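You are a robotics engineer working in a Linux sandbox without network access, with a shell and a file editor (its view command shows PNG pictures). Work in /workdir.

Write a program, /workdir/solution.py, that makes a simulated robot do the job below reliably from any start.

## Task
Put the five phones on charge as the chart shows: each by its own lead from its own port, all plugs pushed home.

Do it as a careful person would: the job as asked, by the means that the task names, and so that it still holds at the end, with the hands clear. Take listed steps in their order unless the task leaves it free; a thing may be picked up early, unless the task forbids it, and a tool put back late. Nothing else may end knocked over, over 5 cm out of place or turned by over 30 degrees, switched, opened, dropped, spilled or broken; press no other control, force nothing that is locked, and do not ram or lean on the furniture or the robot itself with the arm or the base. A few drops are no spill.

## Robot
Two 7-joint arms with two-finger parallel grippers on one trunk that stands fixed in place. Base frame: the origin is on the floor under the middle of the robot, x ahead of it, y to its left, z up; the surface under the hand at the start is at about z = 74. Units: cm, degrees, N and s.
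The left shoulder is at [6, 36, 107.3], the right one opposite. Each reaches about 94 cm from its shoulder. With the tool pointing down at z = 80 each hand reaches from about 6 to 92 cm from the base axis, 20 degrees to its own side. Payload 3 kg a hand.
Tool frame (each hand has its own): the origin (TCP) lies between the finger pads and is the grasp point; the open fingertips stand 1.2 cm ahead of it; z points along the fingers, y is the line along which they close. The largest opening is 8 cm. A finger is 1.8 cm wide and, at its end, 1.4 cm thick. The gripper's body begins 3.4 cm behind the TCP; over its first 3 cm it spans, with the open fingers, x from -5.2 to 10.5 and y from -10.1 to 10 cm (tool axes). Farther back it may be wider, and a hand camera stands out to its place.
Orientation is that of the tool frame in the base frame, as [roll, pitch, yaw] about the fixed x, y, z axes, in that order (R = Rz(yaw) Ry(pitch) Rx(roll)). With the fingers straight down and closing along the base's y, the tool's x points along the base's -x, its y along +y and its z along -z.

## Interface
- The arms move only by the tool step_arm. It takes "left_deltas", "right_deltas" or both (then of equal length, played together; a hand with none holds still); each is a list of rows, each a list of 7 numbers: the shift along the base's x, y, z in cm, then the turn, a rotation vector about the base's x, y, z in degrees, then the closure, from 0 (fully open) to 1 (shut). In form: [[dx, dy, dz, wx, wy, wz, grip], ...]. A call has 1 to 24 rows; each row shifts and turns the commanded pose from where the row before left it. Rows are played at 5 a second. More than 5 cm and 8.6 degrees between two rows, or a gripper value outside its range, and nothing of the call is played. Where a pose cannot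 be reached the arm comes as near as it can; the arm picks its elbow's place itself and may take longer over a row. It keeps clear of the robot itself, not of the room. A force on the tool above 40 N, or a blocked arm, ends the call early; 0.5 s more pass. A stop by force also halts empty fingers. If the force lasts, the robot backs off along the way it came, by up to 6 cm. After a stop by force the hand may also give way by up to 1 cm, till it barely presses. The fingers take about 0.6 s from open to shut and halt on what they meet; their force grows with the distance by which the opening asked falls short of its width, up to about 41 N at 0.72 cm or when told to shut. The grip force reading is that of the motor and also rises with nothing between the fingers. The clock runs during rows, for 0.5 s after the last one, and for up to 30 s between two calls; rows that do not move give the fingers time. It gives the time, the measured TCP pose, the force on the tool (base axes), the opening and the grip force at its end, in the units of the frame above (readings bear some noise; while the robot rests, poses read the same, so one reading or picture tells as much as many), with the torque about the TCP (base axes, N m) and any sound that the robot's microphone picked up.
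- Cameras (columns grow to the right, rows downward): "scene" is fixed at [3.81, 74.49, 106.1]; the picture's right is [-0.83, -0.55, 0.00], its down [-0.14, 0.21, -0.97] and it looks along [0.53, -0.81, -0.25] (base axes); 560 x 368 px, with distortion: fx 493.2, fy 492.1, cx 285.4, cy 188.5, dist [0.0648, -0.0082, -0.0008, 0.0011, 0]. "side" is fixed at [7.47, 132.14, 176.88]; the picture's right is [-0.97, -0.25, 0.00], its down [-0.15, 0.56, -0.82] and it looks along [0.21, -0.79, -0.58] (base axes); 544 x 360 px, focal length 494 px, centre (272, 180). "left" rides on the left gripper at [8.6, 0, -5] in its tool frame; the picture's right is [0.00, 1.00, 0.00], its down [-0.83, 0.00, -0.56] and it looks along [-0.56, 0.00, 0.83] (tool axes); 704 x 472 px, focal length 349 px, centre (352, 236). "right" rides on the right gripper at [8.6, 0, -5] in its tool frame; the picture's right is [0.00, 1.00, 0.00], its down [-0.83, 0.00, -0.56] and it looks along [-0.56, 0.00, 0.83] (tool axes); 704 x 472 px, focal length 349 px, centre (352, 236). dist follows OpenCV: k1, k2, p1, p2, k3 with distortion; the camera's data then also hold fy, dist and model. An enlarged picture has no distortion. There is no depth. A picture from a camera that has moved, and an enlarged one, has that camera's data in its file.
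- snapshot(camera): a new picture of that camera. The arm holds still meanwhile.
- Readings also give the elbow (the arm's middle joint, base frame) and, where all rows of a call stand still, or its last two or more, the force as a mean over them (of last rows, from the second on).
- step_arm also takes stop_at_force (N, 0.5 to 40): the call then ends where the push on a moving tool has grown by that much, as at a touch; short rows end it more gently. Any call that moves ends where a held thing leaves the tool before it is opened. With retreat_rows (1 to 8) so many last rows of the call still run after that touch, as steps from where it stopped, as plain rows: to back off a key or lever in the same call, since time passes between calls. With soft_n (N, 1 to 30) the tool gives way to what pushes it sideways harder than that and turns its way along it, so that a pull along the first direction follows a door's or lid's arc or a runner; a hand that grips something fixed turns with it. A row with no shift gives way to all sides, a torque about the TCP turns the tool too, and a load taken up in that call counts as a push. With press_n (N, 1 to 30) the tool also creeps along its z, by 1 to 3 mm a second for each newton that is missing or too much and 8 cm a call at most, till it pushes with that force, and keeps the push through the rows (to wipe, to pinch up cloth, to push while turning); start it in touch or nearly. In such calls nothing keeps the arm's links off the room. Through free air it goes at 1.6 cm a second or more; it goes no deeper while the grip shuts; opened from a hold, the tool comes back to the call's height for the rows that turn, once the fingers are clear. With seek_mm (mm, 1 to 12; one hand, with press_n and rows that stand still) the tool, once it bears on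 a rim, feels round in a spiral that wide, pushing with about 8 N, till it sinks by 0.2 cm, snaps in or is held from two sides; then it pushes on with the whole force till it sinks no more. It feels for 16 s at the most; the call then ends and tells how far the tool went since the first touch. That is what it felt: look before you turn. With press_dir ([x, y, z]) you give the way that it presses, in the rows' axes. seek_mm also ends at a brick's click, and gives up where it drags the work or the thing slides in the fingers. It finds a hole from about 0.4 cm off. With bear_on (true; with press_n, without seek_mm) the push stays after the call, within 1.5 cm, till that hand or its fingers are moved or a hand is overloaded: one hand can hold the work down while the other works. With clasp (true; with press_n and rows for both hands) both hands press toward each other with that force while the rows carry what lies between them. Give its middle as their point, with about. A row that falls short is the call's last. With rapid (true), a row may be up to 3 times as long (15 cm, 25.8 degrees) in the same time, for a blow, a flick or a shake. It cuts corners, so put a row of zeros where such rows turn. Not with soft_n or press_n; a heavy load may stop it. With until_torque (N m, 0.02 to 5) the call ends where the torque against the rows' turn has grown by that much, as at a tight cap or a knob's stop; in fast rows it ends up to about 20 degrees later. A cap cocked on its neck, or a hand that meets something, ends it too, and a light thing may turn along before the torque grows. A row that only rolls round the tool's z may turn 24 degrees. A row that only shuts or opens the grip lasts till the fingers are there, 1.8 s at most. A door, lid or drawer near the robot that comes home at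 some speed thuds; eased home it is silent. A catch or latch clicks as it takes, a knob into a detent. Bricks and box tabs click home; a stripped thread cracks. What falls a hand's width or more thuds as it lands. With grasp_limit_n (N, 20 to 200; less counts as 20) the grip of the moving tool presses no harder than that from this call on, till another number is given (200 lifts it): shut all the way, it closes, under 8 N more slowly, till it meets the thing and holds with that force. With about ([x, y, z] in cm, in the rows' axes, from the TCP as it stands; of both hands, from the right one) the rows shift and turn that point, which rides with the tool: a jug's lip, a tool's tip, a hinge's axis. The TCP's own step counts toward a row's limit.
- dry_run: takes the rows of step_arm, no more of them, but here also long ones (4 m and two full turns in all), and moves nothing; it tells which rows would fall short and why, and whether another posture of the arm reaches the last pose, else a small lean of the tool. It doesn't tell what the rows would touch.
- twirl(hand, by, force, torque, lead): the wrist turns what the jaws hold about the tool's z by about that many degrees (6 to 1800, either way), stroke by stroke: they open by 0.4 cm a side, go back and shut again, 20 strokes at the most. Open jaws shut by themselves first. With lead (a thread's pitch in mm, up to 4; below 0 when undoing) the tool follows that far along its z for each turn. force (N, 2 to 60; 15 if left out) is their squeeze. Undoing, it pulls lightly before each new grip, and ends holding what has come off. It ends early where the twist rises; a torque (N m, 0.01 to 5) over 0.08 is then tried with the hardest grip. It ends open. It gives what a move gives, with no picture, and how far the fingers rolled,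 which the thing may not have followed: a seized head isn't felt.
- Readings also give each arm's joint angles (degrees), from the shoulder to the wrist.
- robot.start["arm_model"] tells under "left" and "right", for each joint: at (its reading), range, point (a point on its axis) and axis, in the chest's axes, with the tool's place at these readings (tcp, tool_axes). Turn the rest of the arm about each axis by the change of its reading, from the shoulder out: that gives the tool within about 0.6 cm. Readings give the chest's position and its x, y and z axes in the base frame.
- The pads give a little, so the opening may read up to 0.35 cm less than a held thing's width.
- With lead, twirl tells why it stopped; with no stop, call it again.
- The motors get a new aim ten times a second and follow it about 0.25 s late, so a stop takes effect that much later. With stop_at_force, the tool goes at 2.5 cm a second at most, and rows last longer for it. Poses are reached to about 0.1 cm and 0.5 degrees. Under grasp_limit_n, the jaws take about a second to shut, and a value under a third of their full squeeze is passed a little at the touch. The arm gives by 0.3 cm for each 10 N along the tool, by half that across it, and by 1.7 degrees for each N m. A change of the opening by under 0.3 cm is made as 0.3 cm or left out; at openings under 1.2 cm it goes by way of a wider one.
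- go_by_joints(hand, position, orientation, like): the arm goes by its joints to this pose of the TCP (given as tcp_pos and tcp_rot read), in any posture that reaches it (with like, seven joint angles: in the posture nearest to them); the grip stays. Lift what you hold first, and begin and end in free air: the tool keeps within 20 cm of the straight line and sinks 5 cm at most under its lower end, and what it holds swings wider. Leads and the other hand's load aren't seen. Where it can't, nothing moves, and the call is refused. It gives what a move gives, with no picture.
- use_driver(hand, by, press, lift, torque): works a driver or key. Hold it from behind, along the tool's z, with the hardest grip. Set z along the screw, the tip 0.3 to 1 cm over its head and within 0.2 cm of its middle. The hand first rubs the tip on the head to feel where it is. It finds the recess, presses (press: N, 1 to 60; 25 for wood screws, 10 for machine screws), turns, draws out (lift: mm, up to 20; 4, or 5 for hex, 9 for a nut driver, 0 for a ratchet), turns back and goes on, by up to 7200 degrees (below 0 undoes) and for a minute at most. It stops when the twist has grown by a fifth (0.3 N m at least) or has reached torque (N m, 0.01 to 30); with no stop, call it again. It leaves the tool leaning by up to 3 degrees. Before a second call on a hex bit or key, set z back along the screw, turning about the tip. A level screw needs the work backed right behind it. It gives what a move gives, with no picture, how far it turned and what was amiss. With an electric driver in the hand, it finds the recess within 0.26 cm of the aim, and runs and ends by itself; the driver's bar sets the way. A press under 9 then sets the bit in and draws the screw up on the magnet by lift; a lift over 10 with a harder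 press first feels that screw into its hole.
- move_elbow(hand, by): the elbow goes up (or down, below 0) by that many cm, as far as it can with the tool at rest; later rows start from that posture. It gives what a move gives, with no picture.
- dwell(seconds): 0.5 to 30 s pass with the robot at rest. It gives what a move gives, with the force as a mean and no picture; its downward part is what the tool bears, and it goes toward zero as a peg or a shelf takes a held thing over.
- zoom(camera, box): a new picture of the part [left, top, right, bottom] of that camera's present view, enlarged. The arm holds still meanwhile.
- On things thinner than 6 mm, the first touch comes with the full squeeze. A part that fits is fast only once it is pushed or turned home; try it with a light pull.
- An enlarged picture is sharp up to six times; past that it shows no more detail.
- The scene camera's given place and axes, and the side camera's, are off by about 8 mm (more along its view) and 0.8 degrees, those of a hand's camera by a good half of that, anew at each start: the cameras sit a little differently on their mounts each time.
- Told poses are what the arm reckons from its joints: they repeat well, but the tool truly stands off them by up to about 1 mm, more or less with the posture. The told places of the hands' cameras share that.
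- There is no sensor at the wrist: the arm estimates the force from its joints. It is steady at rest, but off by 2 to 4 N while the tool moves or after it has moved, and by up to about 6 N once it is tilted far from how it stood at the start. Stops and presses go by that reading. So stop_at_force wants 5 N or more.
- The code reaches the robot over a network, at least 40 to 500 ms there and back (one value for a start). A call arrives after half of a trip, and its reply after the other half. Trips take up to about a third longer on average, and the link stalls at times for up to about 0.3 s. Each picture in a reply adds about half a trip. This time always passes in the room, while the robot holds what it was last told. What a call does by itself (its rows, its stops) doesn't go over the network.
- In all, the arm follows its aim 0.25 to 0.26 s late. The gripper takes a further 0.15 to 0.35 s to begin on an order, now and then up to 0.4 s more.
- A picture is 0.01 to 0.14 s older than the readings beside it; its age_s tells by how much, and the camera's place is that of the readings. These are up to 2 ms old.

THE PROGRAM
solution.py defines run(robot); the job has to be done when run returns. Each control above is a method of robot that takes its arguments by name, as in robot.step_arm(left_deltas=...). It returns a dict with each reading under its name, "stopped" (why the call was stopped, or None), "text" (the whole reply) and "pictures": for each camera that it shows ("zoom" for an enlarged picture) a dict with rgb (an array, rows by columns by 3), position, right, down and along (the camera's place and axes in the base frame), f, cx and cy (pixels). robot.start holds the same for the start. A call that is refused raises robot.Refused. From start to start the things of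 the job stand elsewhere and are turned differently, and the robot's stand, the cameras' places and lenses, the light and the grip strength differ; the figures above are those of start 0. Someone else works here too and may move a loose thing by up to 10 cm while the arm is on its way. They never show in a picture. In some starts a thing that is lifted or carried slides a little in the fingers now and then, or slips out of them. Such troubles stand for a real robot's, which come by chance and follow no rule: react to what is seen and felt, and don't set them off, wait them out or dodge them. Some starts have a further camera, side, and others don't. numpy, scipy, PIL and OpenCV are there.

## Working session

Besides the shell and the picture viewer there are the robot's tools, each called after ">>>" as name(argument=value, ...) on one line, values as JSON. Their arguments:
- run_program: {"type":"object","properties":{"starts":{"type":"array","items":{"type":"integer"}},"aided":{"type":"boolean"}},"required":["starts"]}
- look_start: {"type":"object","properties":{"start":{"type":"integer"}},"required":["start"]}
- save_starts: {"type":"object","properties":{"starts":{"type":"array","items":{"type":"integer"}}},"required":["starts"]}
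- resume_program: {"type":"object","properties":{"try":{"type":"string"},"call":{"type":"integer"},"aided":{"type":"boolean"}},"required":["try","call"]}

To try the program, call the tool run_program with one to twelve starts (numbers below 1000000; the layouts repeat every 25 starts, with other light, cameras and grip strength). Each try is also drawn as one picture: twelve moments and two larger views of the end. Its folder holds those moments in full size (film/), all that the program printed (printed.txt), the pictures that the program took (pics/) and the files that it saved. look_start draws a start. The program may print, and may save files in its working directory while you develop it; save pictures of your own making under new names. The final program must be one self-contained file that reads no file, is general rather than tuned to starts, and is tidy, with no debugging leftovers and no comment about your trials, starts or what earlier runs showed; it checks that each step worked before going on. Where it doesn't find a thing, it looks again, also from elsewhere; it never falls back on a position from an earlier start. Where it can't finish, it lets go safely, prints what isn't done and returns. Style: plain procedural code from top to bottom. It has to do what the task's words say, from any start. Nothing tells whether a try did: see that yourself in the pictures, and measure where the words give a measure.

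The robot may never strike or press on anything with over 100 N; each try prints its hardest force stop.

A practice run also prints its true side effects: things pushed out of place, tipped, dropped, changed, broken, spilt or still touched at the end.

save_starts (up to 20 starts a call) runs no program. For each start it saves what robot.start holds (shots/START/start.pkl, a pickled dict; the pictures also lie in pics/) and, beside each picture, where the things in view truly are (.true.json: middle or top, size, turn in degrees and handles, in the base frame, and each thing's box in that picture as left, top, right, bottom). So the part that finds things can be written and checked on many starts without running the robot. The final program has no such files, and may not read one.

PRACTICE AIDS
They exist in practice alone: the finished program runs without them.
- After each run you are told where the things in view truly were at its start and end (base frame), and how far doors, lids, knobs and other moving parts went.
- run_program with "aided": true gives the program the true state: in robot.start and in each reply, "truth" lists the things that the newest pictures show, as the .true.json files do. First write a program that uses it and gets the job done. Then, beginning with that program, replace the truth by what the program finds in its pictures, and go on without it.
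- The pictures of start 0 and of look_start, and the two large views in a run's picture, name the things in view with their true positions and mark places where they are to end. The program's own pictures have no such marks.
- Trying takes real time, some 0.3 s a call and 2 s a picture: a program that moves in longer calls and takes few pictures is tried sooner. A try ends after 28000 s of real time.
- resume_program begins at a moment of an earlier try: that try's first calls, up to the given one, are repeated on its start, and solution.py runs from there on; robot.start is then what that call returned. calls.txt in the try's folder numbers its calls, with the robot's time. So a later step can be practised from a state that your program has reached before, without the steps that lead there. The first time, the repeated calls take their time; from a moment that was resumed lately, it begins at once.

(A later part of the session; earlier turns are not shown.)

>>> resume_program(try="runs/024_start3120", call=179, aided=true)

```text
start 3120: the program ran to its end; ended at 476 s after 165 calls; force stops 0; side effects: none; picture: runs/025_start3120/film.png
truly, at the start (base frame, cm): blue charging lead middle [50.8, 1.7, 74.3]; blue flat plug middle [46.8, -24.2, 74.5], turned 171.0 degrees; blue oval plug middle [54.6, 27.6, 74.4], turned -9.0 degrees; pink charging lead middle [59.4, -8.2, 74.2]; pink flat plug middle [57.4, 18.0, 74.4], turned 4.0 degrees; pink oval plug middle [61.5, -34.3, 74.4], turned -176.0 degrees; white charging lead middle [51.4, 2.1, 74.3]; white flat plug middle [54.3, -23.7, 74.4], turned 179.0 degrees; white oval plug middle [47.3, 27.4, 74.4], turned -3.0 degrees; orange charging lead middle [47.4, -15.6, 74.2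]; orange flat plug middle [44.6, 10.6, 74.4], turned 6.0 degrees; orange oval plug middle [50.2, -41.6, 74.4], turned -174.0 degrees; green charging lead middle [37.3, -13.4, 74.2]; green flat plug middle [35.4, 12.9, 74.4], turned 4.0 degrees; green oval plug middle [39.3, -39.5, 74.4], turned -176.0 degrees; teal cased phone middle [68.8, 19.9, 77.2], turned -90.0 degrees
truly, at the end (base frame, cm): blue charging lead middle [52.6, 9.4, 75.2]; blue flat plug middle [60.3, 9.8, 77.2], turned -90.0 degrees; blue oval plug middle [55.9, 29.3, 74.7], turned -6.0 degrees; pink charging lead middle [51.4, -4.2, 74.7]; pink flat plug middle [60.3, 6.1, 77.2], turned -90.0 degrees; pink oval plug middle [53.5, -26.9, 74.4], turned 170.0 degrees; white charging lead middle [50.9, 11.7, 74.9]; white flat plug middle [60.3, 2.5, 77.2], turned -90.0 degrees; white oval plug middle [45.9, 34.7, 74.4], turned 29.0 degrees; orange charging lead middle [48.0, -15.5, 74.7]; orange flat plug middle [60.3, -1.1, 77.2], turned -90.0 degrees; orange oval plug middle [50.1, -39.9, 74.4], turned -171.0 degrees; green charging lead middle [44.0, -15.5, 74.8]; green flat plug middle [60.2, -4.6, 77.2], turned -91.0 degrees; green oval plug middle [39.4, -39.5, 74.4], turned -179.0 degrees; teal cased phone middle [68.8, 19.9, 77.2], turned -90.0 degrees
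seated 5 turns 7 t 475.4 real 731
```

```bash
cd /workdir; cut -c1-170 runs/025_start3120/log.txt; ls runs/025_start3120/p*_left.pkl | wc -l; python3 pk.py view/a.png 5 0.4 $(ls runs/025_start3120/p*_left.pkl | sed -n 2,21p)
```

```text
[184 287] overview seated 5 p(-8,-25,-102,1.4) g(-22,-38,-90,1.4) o(-11,-38,-80,1.4) w(-16,36,114,1.2) b(-6,31,90,1.0)
[191 301]    lower [-6.   30.58  1.3  89.    0.    0.  ] left 0.08
[192 301] OPEN w 2.11 0.1 z 0.18 [0.9, -0.6, 0.8] true [73.9, 75.4] [-0.04  0.1  -0.68]
[193 302]    width 0.71
[194 302] GRIP w 0.71 30.7 z 0.17 [0.9, -0.5, 0.7] true [74.0, 75.4] [-0.04 -0.01 -0.67]
[197 305] OVER w 1.33 0.1 z 1.97 [-0.7, -0.2, -0.8] true [73.9, 75.4] [ 0.06  1.27 -2.47]
[199 307] TOUCH w 1.33 0.0 z 1.33 [0.7, -0.6, 1.5] true [73.9, 75.4] [ 0.07  1.36 -1.93]
[201 310] STROKE0 w 1.36 0.6 z 1.26 [-0.8, 1.1, 5.4] true [73.9, 75.3] [ 0.05  1.08 -1.86]
[203 312] STROKE1 w 1.29 0.0 z 0.84 [2.8, 0.3, 6.9] true [73.9, 75.0] [ 0.07  0.48 -1.54]
[205 315] STROKE2 w 1.33 0.1 z 0.45 [1.0, -1.0, 1.9] true [74.0, 75.0] [ 0.14  0.04 -1.15]
[207 317] STROKE3 w 1.31 0.1 z 0.03 [4.5, -0.3, 4.5] true [73.9, 75.1] [ 0.3  -0.02 -0.73]
[208 319]    width 1.22
[209 319] SHUT w 1.22 31.2 z 0.03 [2.8, -0.9, 5.5] true [73.9, 75.2] [ 0.3   0.03 -0.73]
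[209 319]    fit [ 0.36  0.   -0.56  0.5  25.  ] [(([ 0.43,  0.08, -0.75]), 0)]
[209 319] fit [ 0.36  0.   -0.56  0.    0.5  25.  ]
[218 332]    lower [-7.08 30.85  1.3  90.    0.    0.  ] left 0.01
[219 332] OPEN w 2.12 0.0 z 0.11 [1.1, 1.1, 1.2] true [73.9, 75.4] [-0.04  0.06 -0.61]
[220 334]    width 0.71
[221 334] GRIP w 0.71 31.1 z 0.12 [0.6, 0.6, 1.0] true [74.0, 75.3] [ 0.04 -0.04 -0.62]
[224 337] OVER w 1.33 0.1 z 1.99 [0.5, -0.4, 0.8] true [73.9, 75.4] [ 0.13 -1.07 -2.49]
[226 339] TOUCH w 1.33 0.0 z 1.37 [1.6, 0.8, 0.3] true [73.9, 75.4] [ 0.15 -0.98 -1.97]
[228 342] STROKE0 w 1.33 0.1 z 1.29 [-0.7, 0.3, 5.5] true [74.0, 75.4] [ 0.16 -0.7  -1.79]
[230 344] STROKE1 w 1.34 1.2 z 1.15 [2.5, 1.3, 3.7] true [73.9, 75.4] [ 0.07 -0.21 -1.75]
[232 347] STROKE2 w 1.33 0.1 z 0.25 [-0.2, -0.4, 1.6] true [74.0, 75.3] [ 0.18  0.17 -0.75]
[233 348]    width 0.71
[234 348] SHUT w 0.71 30.6 z 0.25 [-0.2, -0.4, 1.5] true [74.0, 75.3] [ 0.08 -0.04 -0.75]
[243 360]    lower [-6.31 30.93  1.3  89.    0.    0.  ] left 0.05
[244 360] OPEN w 2.12 0.0 z 0.15 [1.0, -0.7, 0.5] true [73.9, 75.4] [-0.02  0.03 -0.65]
[245 362]    width 0.71
[246 362] GRIP w 0.71 30.6 z 0.16 [0.5, 0.5, 0.8] true [74.0, 75.4] [-0.13  0.02 -0.66]
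[249 364] OVER w 1.43 0.1 z 1.96 [1.0, -0.5, 0.1] true [73.9, 75.4] [ 0.03  1.34 -2.46]
[251 367] TOUCH w 1.43 0.1 z 1.36 [0.7, -0.6, 0.5] true [73.9, 75.4] [ 0.05  1.39 -1.86]
[253 369] STROKE0 w 1.45 1.0 z 1.23 [0.1, 0.3, 4.0] true [73.9, 75.3] [ 0.07  0.94 -1.83]
[255 372] STROKE1 w 1.43 0.4 z 0.84 [1.7, 1.0, 1.2] true [74.0, 74.8] [ 0.19  0.59 -1.64]
[257 374] STROKE2 w 1.43 0.7 z 0.71 [1.6, -0.5, 3.2] true [73.9, 75.1] [ 0.17  0.17 -1.41]
[259 377] STROKE3 w 1.43 0.1 z 0.19 [0.7, -0.1, 0.8] true [73.9, 75.4] [ 0.31 -0.04 -0.79]
[260 378]    width 0.73
[261 378] SHUT w 0.73 31.0 z 0.19 [0.7, 0.0, 0.7] true [74.0, 75.4] [ 0.31 -0.02 -0.69]
[270 391]    lower [-8.08 31.15  1.3  91.    0.    0.  ] left 0.01
[271 391] OPEN w 2.12 0.1 z 0.11 [0.8, -0.9, 1.7] true [73.9, 75.4] [ 0.03  0.06 -0.61]
[272 392]    width 0.71
[273 392] GRIP w 0.71 30.8 z 0.12 [1.1, -1.0, 1.6] true [74.0, 75.5] [ 0.04 -0.03 -0.52]
[276 395] OVER w 1.43 0.1 z 2.01 [2.2, -0.3, 0.5] true [73.9, 75.4] [-0.04 -1.13 -2.51]
[278 397] TOUCH w 1.43 0.0 z 1.35 [2.2, -0.7, 2.6] true [73.9, 75.4] [ 0.02 -0.98 -1.85]
[280 400] STROKE0 w 1.43 0.1 z 1.32 [1.1, 0.6, 3.6] true [74.0, 75.4] [-0.01 -0.61 -1.82]
[282 402] STROKE1 w 1.43 0.7 z 1.16 [1.7, 0.1, 3.6] true [73.9, 75.4] [-0.03 -0.3  -1.76]
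[284 404] STROKE2 w 1.43 0.0 z 0.84 [1.2, 1.1, 2.0] true [74.0, 75.3] [-0.03  0.27 -1.34]
[286 407] STROKE3 w 1.43 0.0 z 0.31 [0.3, 0.6, 0.7] true [74.0, 75.3] [-0.14  0.23 -0.81]
[287 408]    width 0.71
[288 408] SHUT w 0.71 30.9 z 0.3 [0.4, 0.5, 0.9] true [74.0, 75.3] [-0.13  0.04 -0.8 ]
[297 421]    lower [-6.5  31.08  1.3  88.    0.    0.  ] left -0.05
[298 421] OPEN w 1.92 0.1 z 0.05 [1.9, 0.7, 1.3] true [73.9, 75.4] [-0.05  0.08 -0.55]
[299 423]    width 0.73
[300 423] GRIP w 0.73 30.8 z 0.05 [2.0, 0.8, 1.3] true [74.1, 75.5] [-0.05 -0.02 -0.45]
[303 425] OVER w 1.22 0.1 z 1.99 [0.8, 0.3, 1.0] true [73.9, 75.4] [ 0.03  1.26 -2.49]
[305 428] TOUCH w 1.22 0.1 z 1.33 [1.5, -1.3, 0.4] true [73.9, 75.4] [ 0.02  1.38 -1.93]
[307 430] STROKE0 w 1.29 1.8 z 1.0 [-1.5, 0.9, 7.0] true [74.0, 74.8] [ 0.05  0.57 -1.8 ]
[309 432] STROKE1 w 1.22 0.0 z 0.79 [2.4, 0.3, 8.5] true [73.9, 75.2] [ 0.17  0.28 -1.49]
[311 435] STROKE2 w 1.29 2.5 z 0.05 [5.0, 1.0, 7.6] true [74.0, 74.9] [ 0.13  0.01 -0.85]
[312 436]    width 1.21
[313 436] SHUT w 1.21 25.7 z 0.05 [4.3, 3.0, 7.8] true [74.0, 74.9] [ 0.13 -0.01 -0.85]
[313 436]    fit [ 0.11  0.01 -0.61  0.   -5.  ] [(([ 0.26,  0.08, -0.86]), 0)]
[313 436] fit [ 0.11  0.01 -0.61  0.    0.   -5.  ]
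[322 452]    lower [-6.69 31.1   1.3  87.    0.    0.  ] left -0.05
[323 452] OPEN w 2.11 0.1 z 0.05 [1.2, 0.5, 0.6] true [73.9, 75.4] [ 0.09  0.1  -0.55]
[324 453]    width 0.71
[325 453] GRIP w 0.71 30.6 z 0.05 [1.8, 0.1, 0.9] true [74.0, 75.4] [ 0.12  0.01 -0.55]
[328 455] OVER w 1.22 0.1 z 1.99 [1.3, -0.5, 0.9] true [73.9, 75.4] [ 0.05 -0.93 -2.49]
[330 457] TOUCH w 1.22 0.1 z 1.35 [1.4, 0.4, 1.1] true [73.9, 75.4] [-0.   -0.79 -1.85]
[332 460] STROKE0 w 1.26 1.1 z 1.23 [3.1, 0.1, 10.7] true [73.9, 75.4] [-0.08 -0.38 -1.73]
[334 462] STROKE1 w 1.22 0.1 z 0.3 [0.6, -0.5, 1.2] true [74.0, 75.3] [-0.06  0.21 -0.9 ]
[336 465] STROKE2 w 1.1 0.1 z 0.04 [-7.7, -0.4, 12.0] true [74.0, 75.3] [-0.17  0.03 -0.54]
[337 466]    width 0.71
[338 466] SHUT w 0.71 30.8 z 0.04 [-2.1, -0.2, 11.6] true [74.0, 75.4] [-0.16  0.03 -0.54]
[344 475] overview seated 5 p(-8,-25,-102,1.4) g(-22,-38,-90,1.4) o(-11,-38,-80,1.4) w(-16,37,118,1.2) b(-6,31,84,1.0)
59
```

View /workdir/view/a.png

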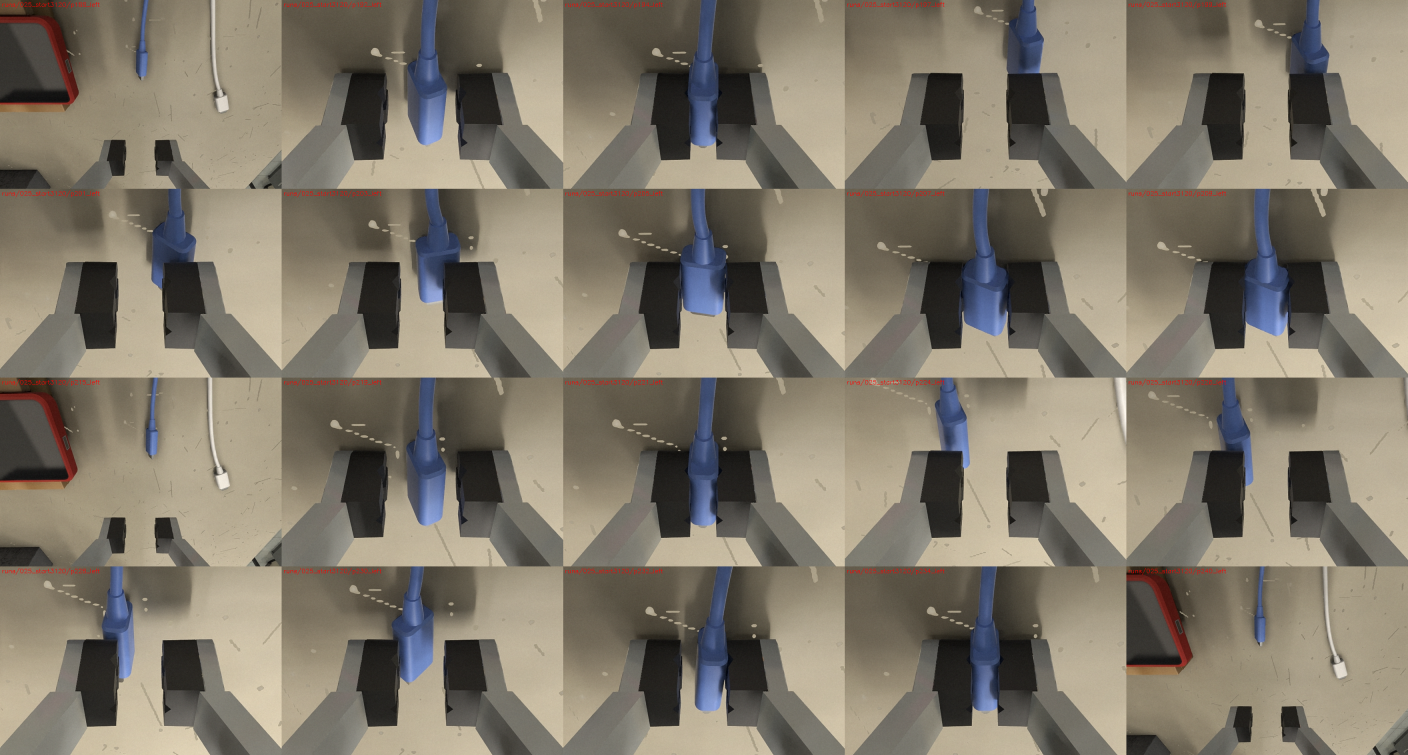

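```bash
cd /workdir; python3 - <<'E'
from ed import sub
sub('src/d_plug_in_hand.py','def fit_held_plug(first, pic, kind):','def fit_held_plug(first, pic, kind, rolls=range(-45, 46, 15)):')
sub('src/d_plug_in_hand.py','(4, 22, 1), np.arange(-22, 23, 2), np.arange(-45, 46, 15)),','(4, 22, 1), np.arange(-22, 23, 2), rolls),')
sub('src/d_plug_in_hand.py','for blur, steps, counts, pitches, rolls in stages:','for blur, steps, counts, pitches, turns in stages:')
sub('src/d_plug_in_hand.py','for roll in best[5] + np.array(rolls):','for roll in best[5] + np.array(turns):')
E
cat > t3.py <<'E'
import glob,pickle,numpy as np,sys,time
exec(''.join(open(f).read() for f in sorted(glob.glob('src/*.py'))))
np.set_printoptions(precision=2,suppress=True)
for n in (192,219,244,271,298,323,194,221,205,207,259,286):
    pic=pickle.load(open(f'runs/025_start3120/p{n}_left.pkl','rb')); t=time.time()
    print(n,fit_held_plug(pic,pic,'oval',range(-75,76,15)),fit_held_plug(pic,pic,'oval',(-60,-40,40,60))[5],round(time.time()-t,1))
E
python3 t3.py
```

```text
192 [-0.64  0.08 -0.14  0.   -5.   65.  ] 65.0 2.2
219 [-0.72  0.07 -0.01  0.   -5.5  65.  ] 65.0 2.1
244 [-0.7   0.05 -0.09  0.   -6.   65.  ] 65.0 2.1
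271 [ 0.13  0.06 -0.51  0.    0.5  65.  ] 65.0 2.2
298 [-0.64  0.05 -0.03  0.   -5.5  65.  ] 65.0 2.3
323 [-0.64  0.06  0.03  0.   -5.5  65.  ] 65.0 2.2
194 [ 0.04 -0.03 -0.46  0.   -4.5  80.  ] 65.0 2.2
221 [  0.06   0.04  -0.47   0.     0.5  -80.  ] -65.0 2.4
205 [ 0.14  0.01 -0.99  0.    0.   10.  ] -40.0 2.5
207 [ 0.33  0.   -0.54  0.    0.   25.  ] 35.0 2.5
259 [-0.46 -0.02 -0.06  0.   -8.5  45.  ] 45.0 2.5
286 [  0.17   0.01  -0.38   0.   -24.    50.  ] 45.0 2.6
```

```bash
cd /workdir; python3 - <<'E'
from ed import sub, subfn
F='src/f_handle.py'; G='src/g_run.py'
sub(F,'def clearance(job, pose, opening, also_seated=()):','def clearance(job, pose, opening):')
sub(F,'for end in {*job.seated, *also_seated}])','for end in job.seated])')
subfn(F,'foreign','''
def covered(view, leads, points):
    """Which of the given points one of the leads covers."""
    return np.any([read_map(view, view.shares[lead], points) > 0.55 for lead in leads], axis=0)


def foreign(view, lead, points):
    """Share of the given points that leads other than this one cover; with no lead, that any lead covers."""
    return np.mean(covered(view, set(LEAD_TONES) - {lead}, points))
''')
subfn(F,'hook_end','''
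def off_charger(job, points):
    """How far points lie to the left of the charger's middle."""
    return np.asarray(points)[..., 1] - job.ports[:, 1].mean()


def hook_end(job, place):
    """x to which a cable is hooked from place: far enough for the gripper's body to clear the charger."""
    return min(place[0] - 5, job.front - (14 if abs(off_charger(job, place)) < 17 else 9))


def bare_table(view, place, yaw, sign):
    """How far to one side of a cable a fingertip finds the first bare table, or None."""
    across = np.arange(0.0, 4.5, 0.1)
    taken = covered(view, LEAD_TONES, laid_out(place, yaw, np.linspace(-1.05, 1.05, 11), sign * across)).sum(0)
    return next((across[k] for k in range(7, 28) if taken[k - 2:k + 16].sum() < 3), None)
''')
subfn(F,'cable_options','''
def cable_options(job, view, lead, place, yaw):
    """The ways to get at a cable at one place, as (cost, way, pose, opening): pinched, or hooked from behind."""
    options, taut = [], [name for name, kind in job.seated if name != lead and kind == "oval"]
    left, right = (bare_table(view, place, yaw, sign) for sign in (1, -1))
    if left and right:
        between = laid_out(place, yaw, np.linspace(-1.05, 1.05, 11), np.arange(-right, left, 0.1))
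        cost = 2 * (left + right - PINCH_OPENING) + 7 * (foreign(view, lead, between) > 0.02)
        cost += 25 * covered(view, taut, between).any()
        middle = raised(pose_at(place + (left - right) / 2 * heading(yaw + 90)), TABLE + TIP)
        options = [(cost + abs(turn) / 60, "pinch", pose_at(middle[:3], turn), left + right)
                   for turn in (yaw, wrap(yaw + 180))]
    if place[0] > job.front - 10.5 and abs(heading(yaw)[1]) > 0.7:
        swept = laid_out(place, 180, np.arange(0, place[0] - hook_end(job, place), 0.2), [-1.0, 1.0])
        caught = covered(view, {name for name, _ in job.seated} - {lead}, swept).any()
        for beyond in (1.3, 0.9, 0.6, 0.35):
            heel = np.array([place[0] + beyond, place[1], TABLE])
            crowd = 100 * foreign(view, None, laid_out(heel, 0, np.linspace(-0.3, 0.9, 9), np.linspace(-1.5, 1.5, 21)))
            pose = pose_at(heel - hand_turn(0, HOOK_PITCH).apply([0.9, 0, TIP]), 0, HOOK_PITCH)
            options.append((crowd + 15 * caught + 5 - 2 * beyond, "hook", pose, 0.0))
    return options
''')
subfn(F,'rank','''
def rank(job, end):
    """Order of work, which keeps seated leads off loose plugs and from being wound round one another."""
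    phone = off_charger(job, job.sockets[end[0], "oval"])
    if end[1] == "oval":
        return (2 if phone > 0 else 3) + abs(phone) / 200
    return (1 if phone > 0 else 0) - np.sign(phone) * off_charger(job, job.sockets[end]) / 100
''')
subfn(F,'too_close','''
def too_close(job, plug):
    """Whether a plug lies so close to the phones or the charger that a hand will hardly get at it."""
    pose = raised(pose_at(plug.place - GRIP_BACK * heading(plug.yaw), plug.yaw), TABLE + TIP + 0.1)
    return clearance(job, pose, plug.width + 0.6) < 0.4
''')
s=open(F).read()
a=s.index('def outward_of'); b=s.index('# ---------------------------------------------------------------- handling')
s=s[:a]+'''def cover_risk(job, end, points):
    """How likely a plug at points is to be in the way of the cable that will run from this end's phone."""
    socket = off_charger(job, job.sockets[end])
    aside = off_charger(job, points) * np.sign(socket)
    wake = (points[..., 0] > job.front - 13) & (aside > abs(socket) - 8) & (aside < abs(socket) + 4.5)
    return np.where(wake, 1.0, 0.3 * ((aside > -5) & (aside < abs(socket) + 1)))


def place_cost(job, end, near, points):
    """What speaks against places for a plug that lies at near, apart from the leads that are there now."""
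    ahead, aside = points[..., 0] - job.front, off_charger(job, points)
    cost = 9.0 * ((ahead > -9) | ((ahead > -12) & (np.abs(aside) < 22)) | (points[..., 0] < job.edge + 5))
    if end[1] == "flat" and (end[0], "oval") in job.seated:
        return cost + 0.2 * np.linalg.norm(points - near, axis=-1)
    side = np.sign(off_charger(job, near if end[1] == "flat" else job.sockets[end]))
    cost += 0.5 * np.clip(13 - side * aside, 0, 12)
    if end[1] == "oval":
        cost += 3 * np.max([cover_risk(job, other, points) * (other != end and other[1] == "oval"
                                                               and (other in job.seated or rank(job, other) < rank(job, end)))
                            for other in job.sockets], axis=0)
    if (end[0], "flat") in job.seated:
        hub = np.array([job.front - 15, job.ports[:, 1].mean(), TABLE])
        length = max(np.linalg.norm(place - hub) for place in (near, job.sockets[end])) + 2
        cost += 9 * (np.linalg.norm(points - hub, axis=-1) > length)
    return cost


def clear_place(job, view, end, near, hand, lead_by=np.zeros(3)):
    """A free patch of table for a plug, close to near; hand gets there, or lead_by away from there, and it can be
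    taken from there to its socket."""
    taken = np.max([share for name, share in view.shares.items() if name != end[0]], axis=0) > 0.55
    points = view.points[::5, ::5]
    room = distance_transform_edt(~taken)[::5, ::5] * view.step
    distance = np.linalg.norm(points[..., :2] - near[:2], axis=2)
    crossed = distance * read_map(view, taken, np.linspace(near[:3], points, 50)[8:]).mean(0)
    cost = 0.1 * distance + 0.5 * crossed - np.minimum(room, 3.0) + job.chance.uniform(0, 0.4, room.shape)
    cost += place_cost(job, end, near, points)
    for plug in view.plugs:
        cost += 2 * (plug.lead != end[0]) * (np.linalg.norm(points - plug.place, axis=2) < 5)
    takers = [one for one in HANDS if within_reach(job, one, pose_at(job.sockets[end]))]
    places = points.reshape(-1, 3)[np.argsort(cost.ravel())]
    return next((place for place in places if within_reach(job, hand, pose_at(place + lead_by))
                 and any(within_reach(job, one, pose_at(place), 3.0) for one in takers)), places[0])


'''+s[b:]
open(F,'w').write(s)
sub(F,'''    if lower(job, hand, hold.pose - [0, 0, 0.15, 0, 0, 0]) < 0.8:''','''    if lower(job, hand, hold.pose - [0, 0, 0.15, 0, 0, 0]) < (0.8 if hold.way == "hook" else 0.45):''')
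sub(F,'set_opening(job, hand, LIGHT_PINCH) < 0.55:','set_opening(job, hand, LIGHT_PINCH) < 1.0:')
subfn(F,'flatten','''
def roll_flat(job, hand, end, hold):
    """Rolls a plug that stands on edge over under one fingertip, the way it leans, till the fingers drop round its
    sides; then grips it."""
    width, middle = PLUGS[end[1]]["width"], raised(hold.pose * [1, 1, 1, 1, 0, 0], TABLE + TIP)
    side = np.r_[heading(middle[3] + 90), 0, 0, 0]
    if min(clearance(job, middle + sign * 1.6 * side, width) for sign in (-1, 1)) < 0.15:
        return
    set_opening(job, hand, width + 0.6)
    pic = picture(job, hand, held=True)
    side *= np.sign(fit_held_plug(pic, pic, end[1], (-60, -40, 40, 60))[5]) * (1 if job.tries[end] % 3 else -1)
    over = raised(middle, middle[2] + width + 0.7)
    move(job, hand, over, over - (width / 2 + 0.55) * side)
    set_opening(job, hand, width - 0.05)
    shift(job, hand, -1.4 * UP, 0.15, stop_at_force=5)
    for _ in range(4):
        if hand_pose(job, hand)[2] > middle[2] + 0.3:
            shift(job, hand, 0.7 * side[:3], 0.1, press_n=10)
    shift(job, hand, 0.12 * UP, 0.5)
    set_opening(job, hand, 0.0)
''')
sub(F,'''def measure_hold(job, hand, kind):
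    """Pose in the fingers of a plug gripped on the table, and the camera's error in it; None if it lies askew."""
''','''def measure_hold(job, hand):
    """Pose in the fingers of a plug gripped on the table, and the camera's error in it; None if it lies askew."""
    kind = held_kind(job, hand, 0.08)
    if kind is None:
        return None
''')
subfn(F,'held_kind','''
def held_kind(job, hand, slack):
    """Which kind of plug the fingers hold squarely by its sides, if any."""
    width = job.reading[hand + "_gripper_width"]
    return next((kind for kind, size in PLUGS.items() if abs(width - size["held"]) < slack), None)


def holds_plug(job, hand):
    return job.reading[hand + "_gripper_width"] > 0.55
''')
subfn(F,'grip_plug','''
def grip_plug(job, hand, hold):
    """Shuts the fingers on a plug, higher up if a cable or the table spoils the hold."""
    for _ in range(2):
        if set_opening(job, hand, 0.0) < 1.0 or held_kind(job, hand, 0.035):
            return
        set_opening(job, hand, hold.opening)
        move(job, hand, raised(hold.pose, TABLE + TIP + CABLE + 0.04))
    set_opening(job, hand, 0.0)
''')
subfn(F,'pick_up','''
def pick_up(job, hand, end, hold):
    """Grips a plug so that it can be plugged in; gives what measure_hold makes of the hold."""
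    grip_plug(job, hand, hold)
    measured = measure_hold(job, hand)
    if measured is not None and not 0.0 < measured[0][0] < 0.7:
        better = hold.pose + np.r_[(measured[0][0] - 0.3) * heading(hold.pose[3]), 0, 0, 0]
        if clearance(job, better, hold.opening) > 0.15:
            set_opening(job, hand, hold.opening)
            hold.pose = better
            move(job, hand, raised(better, hand_pose(job, hand)[2]), pace=0.5)
            grip_plug(job, hand, hold)
            measured = measure_hold(job, hand)
    if measured is None and holds_plug(job, hand):
        roll_flat(job, hand, end, hold)
        measured = measure_hold(job, hand)
    return measured
''')
sub(F,'not held_kind(job.reading[hand + "_gripper_width"], 0.1)','not held_kind(job, hand, 0.1)')
subfn(F,'take_turn','''
def take_turn(job, view, end, plug, hand, seat):
    """Looks closely at a plug and picks it up; plugs it in if seat, else lays it where it is easy to take."""
    lead, hold = end[0], plug_hold(job, view, plug, hand)
    close = close_look(job, hand, hold.pose, hold.opening, 0.6)
    seen = [one for one in close.plugs if one.lead == lead and np.linalg.norm(one.place - plug.place) < 2] if close else []
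    hold = plug_hold(job, close, seen[0], hand) if seen else None
    if hold is not None:
        job.closure[hand] = 1.0 - hold.opening / FULL_OPENING
    if hold is None or lower(job, hand, hold.pose) > 0.45:
        job.hemmed_in = end if seen or job.tries[end] % 2 == 0 else None
        return withdraw(job, hand)
    if seat and hold.forward and within_reach(job, hand, pose_at(job.sockets[end])):
        measured = pick_up(job, hand, end, hold)
        end = (lead, held_kind(job, hand, 0.08) if measured else end[1])
        if measured and end not in job.seated and plug_in(job, hand, end, *measured):
            return let_go(job, hand, 0.4)
    else:
        grip_plug(job, hand, hold)
    if not holds_plug(job, hand):
        return let_go(job, hand)
    place = clear_place(job, view, end, hold.pose[:3], hand)
    outward = np.clip(bearing(place - [job.edge, job.middle, 0]), -80, 80)
    return lay_down(job, hand, place, outward if hold.forward else np.sign(hold.pose[3] or 1) * 100)
''')
subfn(G,'choose_end','''
def able_hands(job, view, end, plugs):
    """The hands that can take an end's plug as it lies, the best first."""
    if end not in plugs or end == job.hemmed_in:
        return []
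    socket = pose_at(job.sockets[end])
    holds = {hand: plug_hold(job, view, plugs[end], hand) for hand in hands_for(plugs[end].place, socket)}
    return sorted((hand for hand in holds if holds[hand]),
                  key=lambda hand: (not holds[hand].forward, not within_reach(job, hand, socket)))


def tucked_in(job, view, end, plugs):
    """Whether an end's plug lies against or under the phones or the charger."""
    if end in plugs:
        return too_close(job, plugs[end])
    near = stray_point(job, view, end[0])
    return near is not None and near[0] > job.front - 3


def choose_end(job, view, plugs):
    """The end to work on, and whether it may go in yet. Plugs are first drawn out from the phones and the charger,
    and no cable is laid where another plug still lies."""
    waiting = [end for end in job.sockets if end not in job.seated and job.tries[end] < TRIES]
    waiting.sort(key=lambda end: rank(job, end) + 0.4 * max(job.tries[end] - 6, 0))
    first, fresh = waiting[0], [end for end in waiting if job.tries[end] < 5]
    for end in fresh:
        if tucked_in(job, view, end, plugs) and (first[1] == "flat" or not able_hands(job, view, end, plugs)):
            return end, end == first
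    if first[1] == "flat":
        return first, True
    rivals = [end for end in waiting if int(rank(job, end)) == int(rank(job, first))]
    risks = {end: {other: cover_risk(job, end, plugs[other].place) for other in rivals if other != end and other in plugs}
             for end in rivals}
    free = [end for end in rivals if 1.0 not in risks[end].values()]
    if free:
        return min(free, key=lambda end: sum(risks[end].values()) + 0.7 * (not able_hands(job, view, end, plugs))), True
    return next(((end, False) for end in fresh if risks[first].get(end) == 1.0), (first, True))
''')
subfn(G,'next_step','''
def next_step(job, view):
    """Works on the end whose turn it is: plugs it in, or brings it to where it can be taken."""
    plugs = loose_plugs(job, view)
    end, seat = choose_end(job, view, plugs)
    hands = able_hands(job, view, end, plugs)
    job.tries[end] += 1
    job.hemmed_in = None
    if hands:
        take_turn(job, view, end, plugs[end], hands[0], seat)
        return
    near = plugs[end].place if end in plugs else stray_point(job, view, end[0])
    if near is not None:
        drag_cable(job, view, end, near)
''')
sub(G,'hemmed_in=set(), missed=[], stroked={}, pushed_back=0,','hemmed_in=None, missed=[], pushed_back=0,')
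sub(G,'''            next_step(job, view)
        else:''','''            try:
                next_step(job, view)
            except job.robot.Refused:
                for hand in HANDS:
                    let_go(job, hand)
        else:''')
sub('dev.py',"hook('flatten',after=lambda r,*a: say('   FLATTEN',r))","""hook('roll_flat',after=lambda r,job,hand,*a: say('   FLATTEN True',job.reading[hand+'_gripper_width']))
class Capped(Exception): pass
def _cap(job,view):
    if sum(job.tries.values())>=DEV.cap: raise Capped()
hook('next_step',before=_cap); DEV.cap=32""")
sub('dev.py',"after=lambda r,job,hand,kind: say('   held'","after=lambda r,job,hand: say('   held'")
sub('dev.py',"""    if RESUME is None: _run(robot)
    else:""","""    try: _go(robot)
    except Capped: print('capped')
    job=DEV.job
    print('seated',len(job.seated),'turns',sum(job.tries.values()),'t',job.reading['t'],'real',round(time.time()-t0))
def _go(robot):
    if RESUME is None: _run(robot)
    else:""")
sub('dev.py',"""        work(job)
    job=DEV.job
    print('seated',len(job.seated),'turns',sum(job.tries.values()),'t',job.reading['t'],'real',round(time.time()-t0))
""","""        DEV.cap+=sum(job.tries.values())
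        work(job)
""")
sub('dev.py',"job.stroked={};","job.hemmed_in=None;")
sub('dev.py',"""for p in r.plugs))""","""for p in r.plugs),'|',' '.join(f"{n[0]}{n.split()[1][0].upper()}{t['foot_top_z'][1]-t['foot_top_z'][0]:.1f}" for n,t in job.robot.truth.items() if 'plug' in n and t['foot_top_z'][1]-t['foot_top_z'][0]>1.12))""")
E
python3 build.py dev
cat > t2.py <<'E'
# offline: what next_step would choose on saved overviews
import glob,pickle,numpy as np,sys,time
exec(''.join(open(f).read() for f in sorted(glob.glob('src/*.py'))))
np.set_printoptions(precision=1,suppress=True)
D=sys.argv[1]
def rel(p): return np.array(p[:2])-[job.front,job.middle]
for n in map(int,sys.argv[2].split(',')):
    job=SimpleNamespace(**pickle.load(open(f'{D}/s{n:03d}.pkl','rb')))
    pics=[pickle.load(open(f'{D}/p{n-1:03d}_left.pkl','rb')),pickle.load(open(f'{D}/p{n:03d}_right.pkl','rb'))]
    view = top_view(job, pics, [job.edge, job.middle - 54], [job.front + 3, job.middle + 54], 0.1); view.plugs = find_plugs(view)
    plugs=loose_plugs(job,view); job.missed=[]; job.hemmed_in=None; t=time.time(); ch=choose_end(job,view,plugs); print(n,ch,round(time.time()-t,2))
    for end,p in plugs.items():
        if len(sys.argv)>3 and end!=ch[0]: continue
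        t=time.time()
        hs={h:plug_hold(job,view,p,h) for h in HANDS}; c=cable_hold(job,view,end[0],p.place)
        print('  ',end,'CLOSE'*bool(too_close(job,p)),rel(p.place),round(p.yaw),{h[0]:(x and x.forward) for h,x in hs.items()},c and (c.hand,c.way,rel(c.pose),round(c.pose[3]),round(c.opening,1)),c and rel(clear_place(job,view,end,p.place,c.hand)),round(time.time()-t,2))
E
python3 t2.py runs/024_start1515 135,293,311,415; python3 t2.py runs/024_start3018 28,46,63,173,317; python3 t2.py runs/024_start2810 28,59,149,167,288 1
```

```text
1479 lines
135 (('pink', 'flat'), True) 0.01
   ('blue', 'flat')  [ -7.1 -24. ] -53 {'l': None, 'r': None} ('right', 'pinch', array([-13.2, -10.3]), -65, np.float64(3.4)) [-14.9 -20. ] 0.12
   ('blue', 'oval')  [-17.5  26.3] 90 {'l': np.True_, 'r': np.True_} ('left', 'pinch', array([-17.5,  22.7]), 86, np.float64(1.4)) [-16.9  24.5] 0.09
   ('pink', 'flat')  [-12.1  34.3] 87 {'l': np.True_, 'r': np.True_} ('left', 'pinch', array([-12.3,  31.2]), 86, np.float64(1.4)) [-11.4  32.5] 0.1
   ('white', 'flat')  [-10.8 -30.7] -86 {'l': None, 'r': np.True_} ('right', 'pinch', array([-11. , -27.6]), -86, np.float64(1.4)) [-11.4 -30. ] 0.09
   ('white', 'oval')  [-9.8 21. ] 69 {'l': np.True_, 'r': np.True_} ('left', 'pinch', array([-10.8,  18.3]), 72, np.float64(1.4)) [-9.4 28. ] 0.09
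   ('orange', 'oval')  [ -7.5 -20.8] -81 {'l': None, 'r': np.True_} ('right', 'hook', array([ -6.4, -17.1]), 0, 0.0) [-14.4 -35. ] 0.08
   ('green', 'oval')  [-15.1 -41.2] -85 {'l': None, 'r': np.True_} ('right', 'pinch', array([-15.4, -38.2]), -83, np.float64(1.4)) [-15.4 -41.5] 0.06
293 (('orange', 'oval'), True) 0.01
   ('orange', 'oval')  [-13.4 -32.8] -66 {'l': None, 'r': np.True_} ('right', 'pinch', array([-14.7, -29.9]), -67, np.float64(1.4)) [-11.9 -32. ] 0.06
   ('green', 'oval')  [-17.  -32.7] -75 {'l': None, 'r': None} ('left', 'pinch', array([-18., -25.]), -74, np.float64(3.1)) [-10.4 -21.5] 0.06
311 (('orange', 'oval'), True) 0.01
   ('orange', 'oval')  [-13.6 -32.6] -62 {'l': None, 'r': np.True_} ('left', 'pinch', array([-18.2, -24.6]), -63, np.float64(2.5)) [-13.4 -16. ] 0.07
   ('green', 'oval')  [-17.  -32.7] -75 {'l': None, 'r': None} ('left', 'pinch', array([-18.4, -24.7]), -73, np.float64(2.5)) [-12.4 -21.5] 0.06
415 (('orange', 'oval'), True) 0.02
   ('orange', 'oval')  [-14.3 -32.2] -54 {'l': None, 'r': None} ('left', 'pinch', array([-19. , -25.4]), -61, np.float64(2.0)) [-13.4 -17. ] 0.08
   ('green', 'oval')  [-17.1 -32.7] -70 {'l': None, 'r': None} ('left', 'pinch', array([-19.1, -25.5]), -73, np.float64(2.0)) [-11.4 -21.5] 0.06
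28 (('orange', 'flat'), False) 0.0
   ('blue', 'flat') CLOSE [ -3.  -17.8] -77 {'l': None, 'r': None} ('right', 'pinch', array([ -3.7, -14.8]), -75, np.float64(1.4)) [-16.3 -19. ] 0.16
   ('blue', 'oval')  [-13.7  33.4] 99 {'l': np.True_, 'r': None} ('left', 'pinch', array([-13.2,  30.3]), -80, np.float64(1.4)) [-13.3  31.5] 0.15
   ('pink', 'flat')  [-4.4 25.2] 78 {'l': np.True_, 'r': None} ('left', 'pinch', array([-5.1, 22.4]), 79, np.float64(1.4)) [-15.3  19.5] 0.19
   ('pink', 'oval')  [-11.7 -26.5] -100 {'l': None, 'r': np.True_} ('right', 'pinch', array([-11.2, -23.6]), 80, np.float64(1.4)) [-11.3 -26.5] 0.19
   ('white', 'flat')  [-14.3 -14.3] -96 {'l': np.True_, 'r': np.True_} ('right', 'pinch', array([-14. , -11.3]), 85, np.float64(1.4)) [-14.3 -15. ] 0.16
   ('white', 'oval')  [-8.6 37.5] 92 {'l': np.True_, 'r': None} ('left', 'pinch', array([-8.4, 34. ]), -85, np.float64(1.4)) [-9.8 38. ] 0.16
   ('orange', 'flat') CLOSE [-4.  34.6] 87 {'l': np.True_, 'r': None} ('left', 'pinch', array([-4.2, 30.9]), 89, np.float64(1.4)) [-9.3 42.5] 0.16
   ('orange', 'oval')  [ -6.5 -17.2] -84 {'l': None, 'r': None} ('right', 'pinch', array([ -6.8, -14. ]), -86, np.float64(1.4)) [-15.8 -23. ] 0.16
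   ('green', 'flat')  [-24.3  15.2] 98 {'l': np.True_, 'r': np.True_} ('left', 'pinch', array([-23.9,  12. ]), -81, np.float64(1.4)) [-20.8  17. ] 0.1
   ('green', 'oval')  [-16.4 -36.7] -82 {'l': None, 'r': np.True_} ('right', 'pinch', array([-16.8, -33.6]), -81, np.float64(1.4)) [-16.3 -36.5] 0.1
46 (('blue', 'flat'), False) 0.01
   ('blue', 'flat') CLOSE [ -2.9 -17.7] -75 {'l': None, 'r': None} ('right', 'pinch', array([ -3.8, -14.4]), -78, np.float64(1.4)) [-16.3 -19. ] 0.16
   ('blue', 'oval')  [-13.7  33.4] 99 {'l': np.True_, 'r': None} ('left', 'pinch', array([-13.2,  30.3]), -81, np.float64(1.4)) [-13.8  31. ] 0.15
   ('pink', 'flat')  [-5.1 25.5] 79 {'l': np.True_, 'r': None} ('left', 'pinch', array([-5.8, 22.2]), 81, np.float64(1.4)) [-16.3  24.5] 0.17
   ('pink', 'oval')  [-11.7 -26.5] -100 {'l': None, 'r': np.True_} ('right', 'pinch', array([-11.2, -23.6]), 79, np.float64(1.4)) [-10.8 -26.5] 0.17
   ('white', 'oval')  [-14.3 -14.3] -96 {'l': np.True_, 'r': np.True_} ('right', 'pinch', array([-14. , -11.3]), 85, np.float64(1.4)) [-16.3  23. ] 0.16
   ('orange', 'flat')  [-6.3 43. ] 64 {'l': np.True_, 'r': None} ('left', 'pinch', array([-7.8, 40. ]), 66, np.float64(1.4)) [-9.3 42. ] 0.19
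   ('orange', 'oval') CLOSE [-6.3 -8.6] -90 {'l': None, 'r': None} ('right', 'hook', array([-4.9, -0.3]), 0, 0.0) [-15.3 -23. ] 0.21
   ('green', 'flat')  [-24.3  15.2] 98 {'l': np.True_, 'r': np.True_} ('left', 'pinch', array([-23.9,  12.1]), -81, np.float64(1.4)) [-19.8  17.5] 0.11
   ('green', 'oval')  [-16.4 -36.7] -82 {'l': None, 'r': np.True_} ('right', 'pinch', array([-16.8, -33.6]), -81, np.float64(1.4)) [-16.3 -37. ] 0.11
63 (('orange', 'oval'), False) 0.02
   ('blue', 'flat')  [-15.9 -18.8] -90 {'l': np.True_, 'r': np.True_} ('right', 'pinch', array([-14.4, -10.3]), 75, np.float64(1.9)) [-16.3 -19. ] 0.09
   ('blue', 'oval')  [-13.5  32.9] 103 {'l': np.True_, 'r': None} ('left', 'pinch', array([-10.6,  19.7]), -74, np.float64(3.4)) [-13.8  31. ] 0.09
   ('pink', 'flat')  [-5.3 24.8] 73 {'l': np.True_, 'r': None} ('left', 'pinch', array([-6.2, 21.9]), 70, np.float64(1.4)) [-15.8  21.5] 0.12
   ('pink', 'oval')  [-11.7 -26.4] -100 {'l': None, 'r': np.True_} ('right', 'pinch', array([-11.1, -23.4]), 80, np.float64(1.4)) [-12.8 -26. ] 0.12
   ('white', 'flat')  [-14.2 -14.5] -93 {'l': np.True_, 'r': np.True_} ('right', 'pinch', array([-14.5, -11.4]), 88, np.float64(2.3)) [-22.8 -14.5] 0.15
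   ('orange', 'flat')  [-6.3 43. ] 64 {'l': np.True_, 'r': None} ('left', 'pinch', array([-7.7, 40.2]), 64, np.float64(1.4)) [-9.3 42.5] 0.19
   ('orange', 'oval') CLOSE [-6.2 -8.6] -90 {'l': None, 'r': None} ('right', 'hook', array([-4.6, -4.5]), 0, 0.0) [-10.3 -31.5] 0.25
   ('green', 'flat')  [-24.3  15.2] 98 {'l': np.True_, 'r': np.True_} ('left', 'pinch', array([-23.8,  12. ]), -81, np.float64(1.4)) [-20.8  17.5] 0.11
   ('green', 'oval')  [-16.4 -36.7] -82 {'l': None, 'r': np.True_} ('right', 'pinch', array([-16.8, -33.5]), -81, np.float64(1.4)) [-16.3 -36. ] 0.1
173 (('white', 'flat'), True) 0.01
   ('blue', 'oval')  [-13.5  32.8] 100 {'l': np.True_, 'r': None} ('left', 'pinch', array([-12.9,  29.5]), -81, np.float64(1.4)) [-13.8  31. ] 0.06
   ('pink', 'oval')  [-11.4 -29.8] -80 {'l': None, 'r': np.True_} ('right', 'pinch', array([-11.9, -26.9]), -83, np.float64(1.4)) [-11.3 -30. ] 0.06
   ('white', 'flat')  [-15.1 -14.8] -80 {'l': np.True_, 'r': np.True_} ('right', 'pinch', array([-16. , -10.9]), -87, np.float64(4.7)) [-21.3 -13.5] 0.12
   ('white', 'oval')  [-8.5 36.1] 80 {'l': np.True_, 'r': None} ('left', 'pinch', array([-9.1, 32.9]), 82, np.float64(1.4)) [-9.3 37. ] 0.12
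   ('orange', 'oval')  [ -8.4 -15.4] -76 {'l': np.True_, 'r': np.True_} ('right', 'pinch', array([ -9.1, -12.6]), -75, np.float64(1.4)) [-21.3 -24. ] 0.08
   ('green', 'oval')  [-16.7 -36.1] -85 {'l': None, 'r': np.True_} ('right', 'pinch', array([-16.9, -33.1]), -84, np.float64(1.4)) [-16.8 -36.5] 0.06
317 (('orange', 'oval'), True) 0.0
28 (('pink', 'flat'), False) 0.01
   ('pink', 'flat') CLOSE [-3.9 31.3] 92 {'l': np.True_, 'r': None} ('left', 'pinch', array([-3.8, 28.3]), 90, np.float64(1.4)) [-9.  33.5] 0.18
59 (('orange', 'flat'), False) 0.0
   ('orange', 'flat') CLOSE [-6.2 19.8] 58 {'l': np.True_, 'r': np.True_} ('left', 'hook', array([-6.7, 16.3]), 0, 0.0) [-18.5  21.5] 0.13
149 (('white', 'flat'), False) 0.01
   ('white', 'flat') CLOSE [ -8.1 -10.4] -51 {'l': np.True_, 'r': np.True_} ('right', 'pinch', array([-11.1,  -6.6]), -69, np.float64(3.5)) [-16.  -11.5] 0.11
167 (('pink', 'oval'), False) 0.01
   ('pink', 'oval') CLOSE [ -1.8 -14.9] -47 {'l': None, 'r': None} ('right', 'hook', array([-8.6, -5.5]), 0, 0.0) [-15.5 -20. ] 0.18
288 (('blue', 'flat'), True) 0.01
   ('blue', 'flat')  [ -8.1 -18.2] -57 {'l': None, 'r': None} ('right', 'pinch', array([-11.7,  -9.8]), -64, np.float64(2.8)) [ -9.  -20.5] 0.12
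```

```bash
cd /workdir; python3 - <<'E'
from ed import sub, subfn
F='src/f_handle.py'; G='src/g_run.py'
sub(G,'''        if tucked_in(job, view, end, plugs) and (first[1] == "flat" or not able_hands(job, view, end, plugs)):
            return end, end == first''','''        if tucked_in(job, view, end, plugs) and not able_hands(job, view, end, plugs):
            return end, False''')
sub(F,'''        cost += 9 * (np.linalg.norm(points - hub, axis=-1) > length)
    return cost''','''        return cost + 9 * (np.linalg.norm(points - hub, axis=-1) > length)
    return cost + 0.25 * np.maximum(side * (aside - off_charger(job, near)), 0)''')
sub(G,'''            misfit = [[(plug.width - PLUGS[kind]["width"]) ** 2 * (plug.width > 1.05) for kind in kinds] for plug in plugs]''',
'''            side = np.sign(off_charger(job, job.sockets[lead, "oval"]))
            misfit = [[(plug.width - PLUGS[kind]["width"]) ** 2 * (plug.width > 1.05)
                       + 0.04 * ((kind == "oval") != (side * off_charger(job, plug.place) > 0)) for kind in kinds]
                      for plug in plugs]''')
E
python3 build.py dev;  python3 t2.py runs/024_start3018 28,46,63 1; python3 t2.py runs/024_start2810 28,59,149,167,288 1
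```

```text
1482 lines
28 (('blue', 'flat'), False) 0.03
   ('blue', 'flat') CLOSE [ -3.  -17.8] -77 {'l': None, 'r': None} ('right', 'pinch', array([ -3.7, -14.8]), -75, np.float64(1.4)) [-16.8  -8.5] 0.2
46 (('blue', 'flat'), False) 0.02
   ('blue', 'flat') CLOSE [ -2.9 -17.7] -75 {'l': None, 'r': None} ('right', 'pinch', array([ -3.8, -14.4]), -78, np.float64(1.4)) [-22.8 -16. ] 0.18
63 (('orange', 'oval'), False) 0.05
   ('orange', 'oval') CLOSE [-6.2 -8.6] -90 {'l': None, 'r': None} ('right', 'hook', array([-4.6, -4.5]), 0, 0.0) [-23.8  -8.5] 0.27
28 (('pink', 'oval'), False) 0.02
59 (('pink', 'oval'), False) 0.06
   ('pink', 'oval') CLOSE [ -1.8 -14.8] -48 {'l': None, 'r': None} ('right', 'hook', array([-8.7, -6.6]), 0, 0.0) [-16. -15.] 0.17
149 (('pink', 'oval'), False) 0.05
   ('pink', 'oval') CLOSE [ -1.8 -14.9] -47 {'l': None, 'r': None} ('right', 'hook', array([-8.8, -5. ]), 0, 0.0) [-16.5 -10.5] 0.18
167 (('pink', 'oval'), False) 0.03
   ('pink', 'oval') CLOSE [ -1.8 -14.9] -47 {'l': None, 'r': None} ('right', 'hook', array([-8.6, -5.5]), 0, 0.0) [-16.   -8.5] 0.19
288 (('blue', 'flat'), True) 0.01
   ('blue', 'flat')  [ -8.1 -18.2] -57 {'l': None, 'r': None} ('right', 'pinch', array([-11.7,  -9.8]), -64, np.float64(2.8)) [-13.5 -15. ] 0.13
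```

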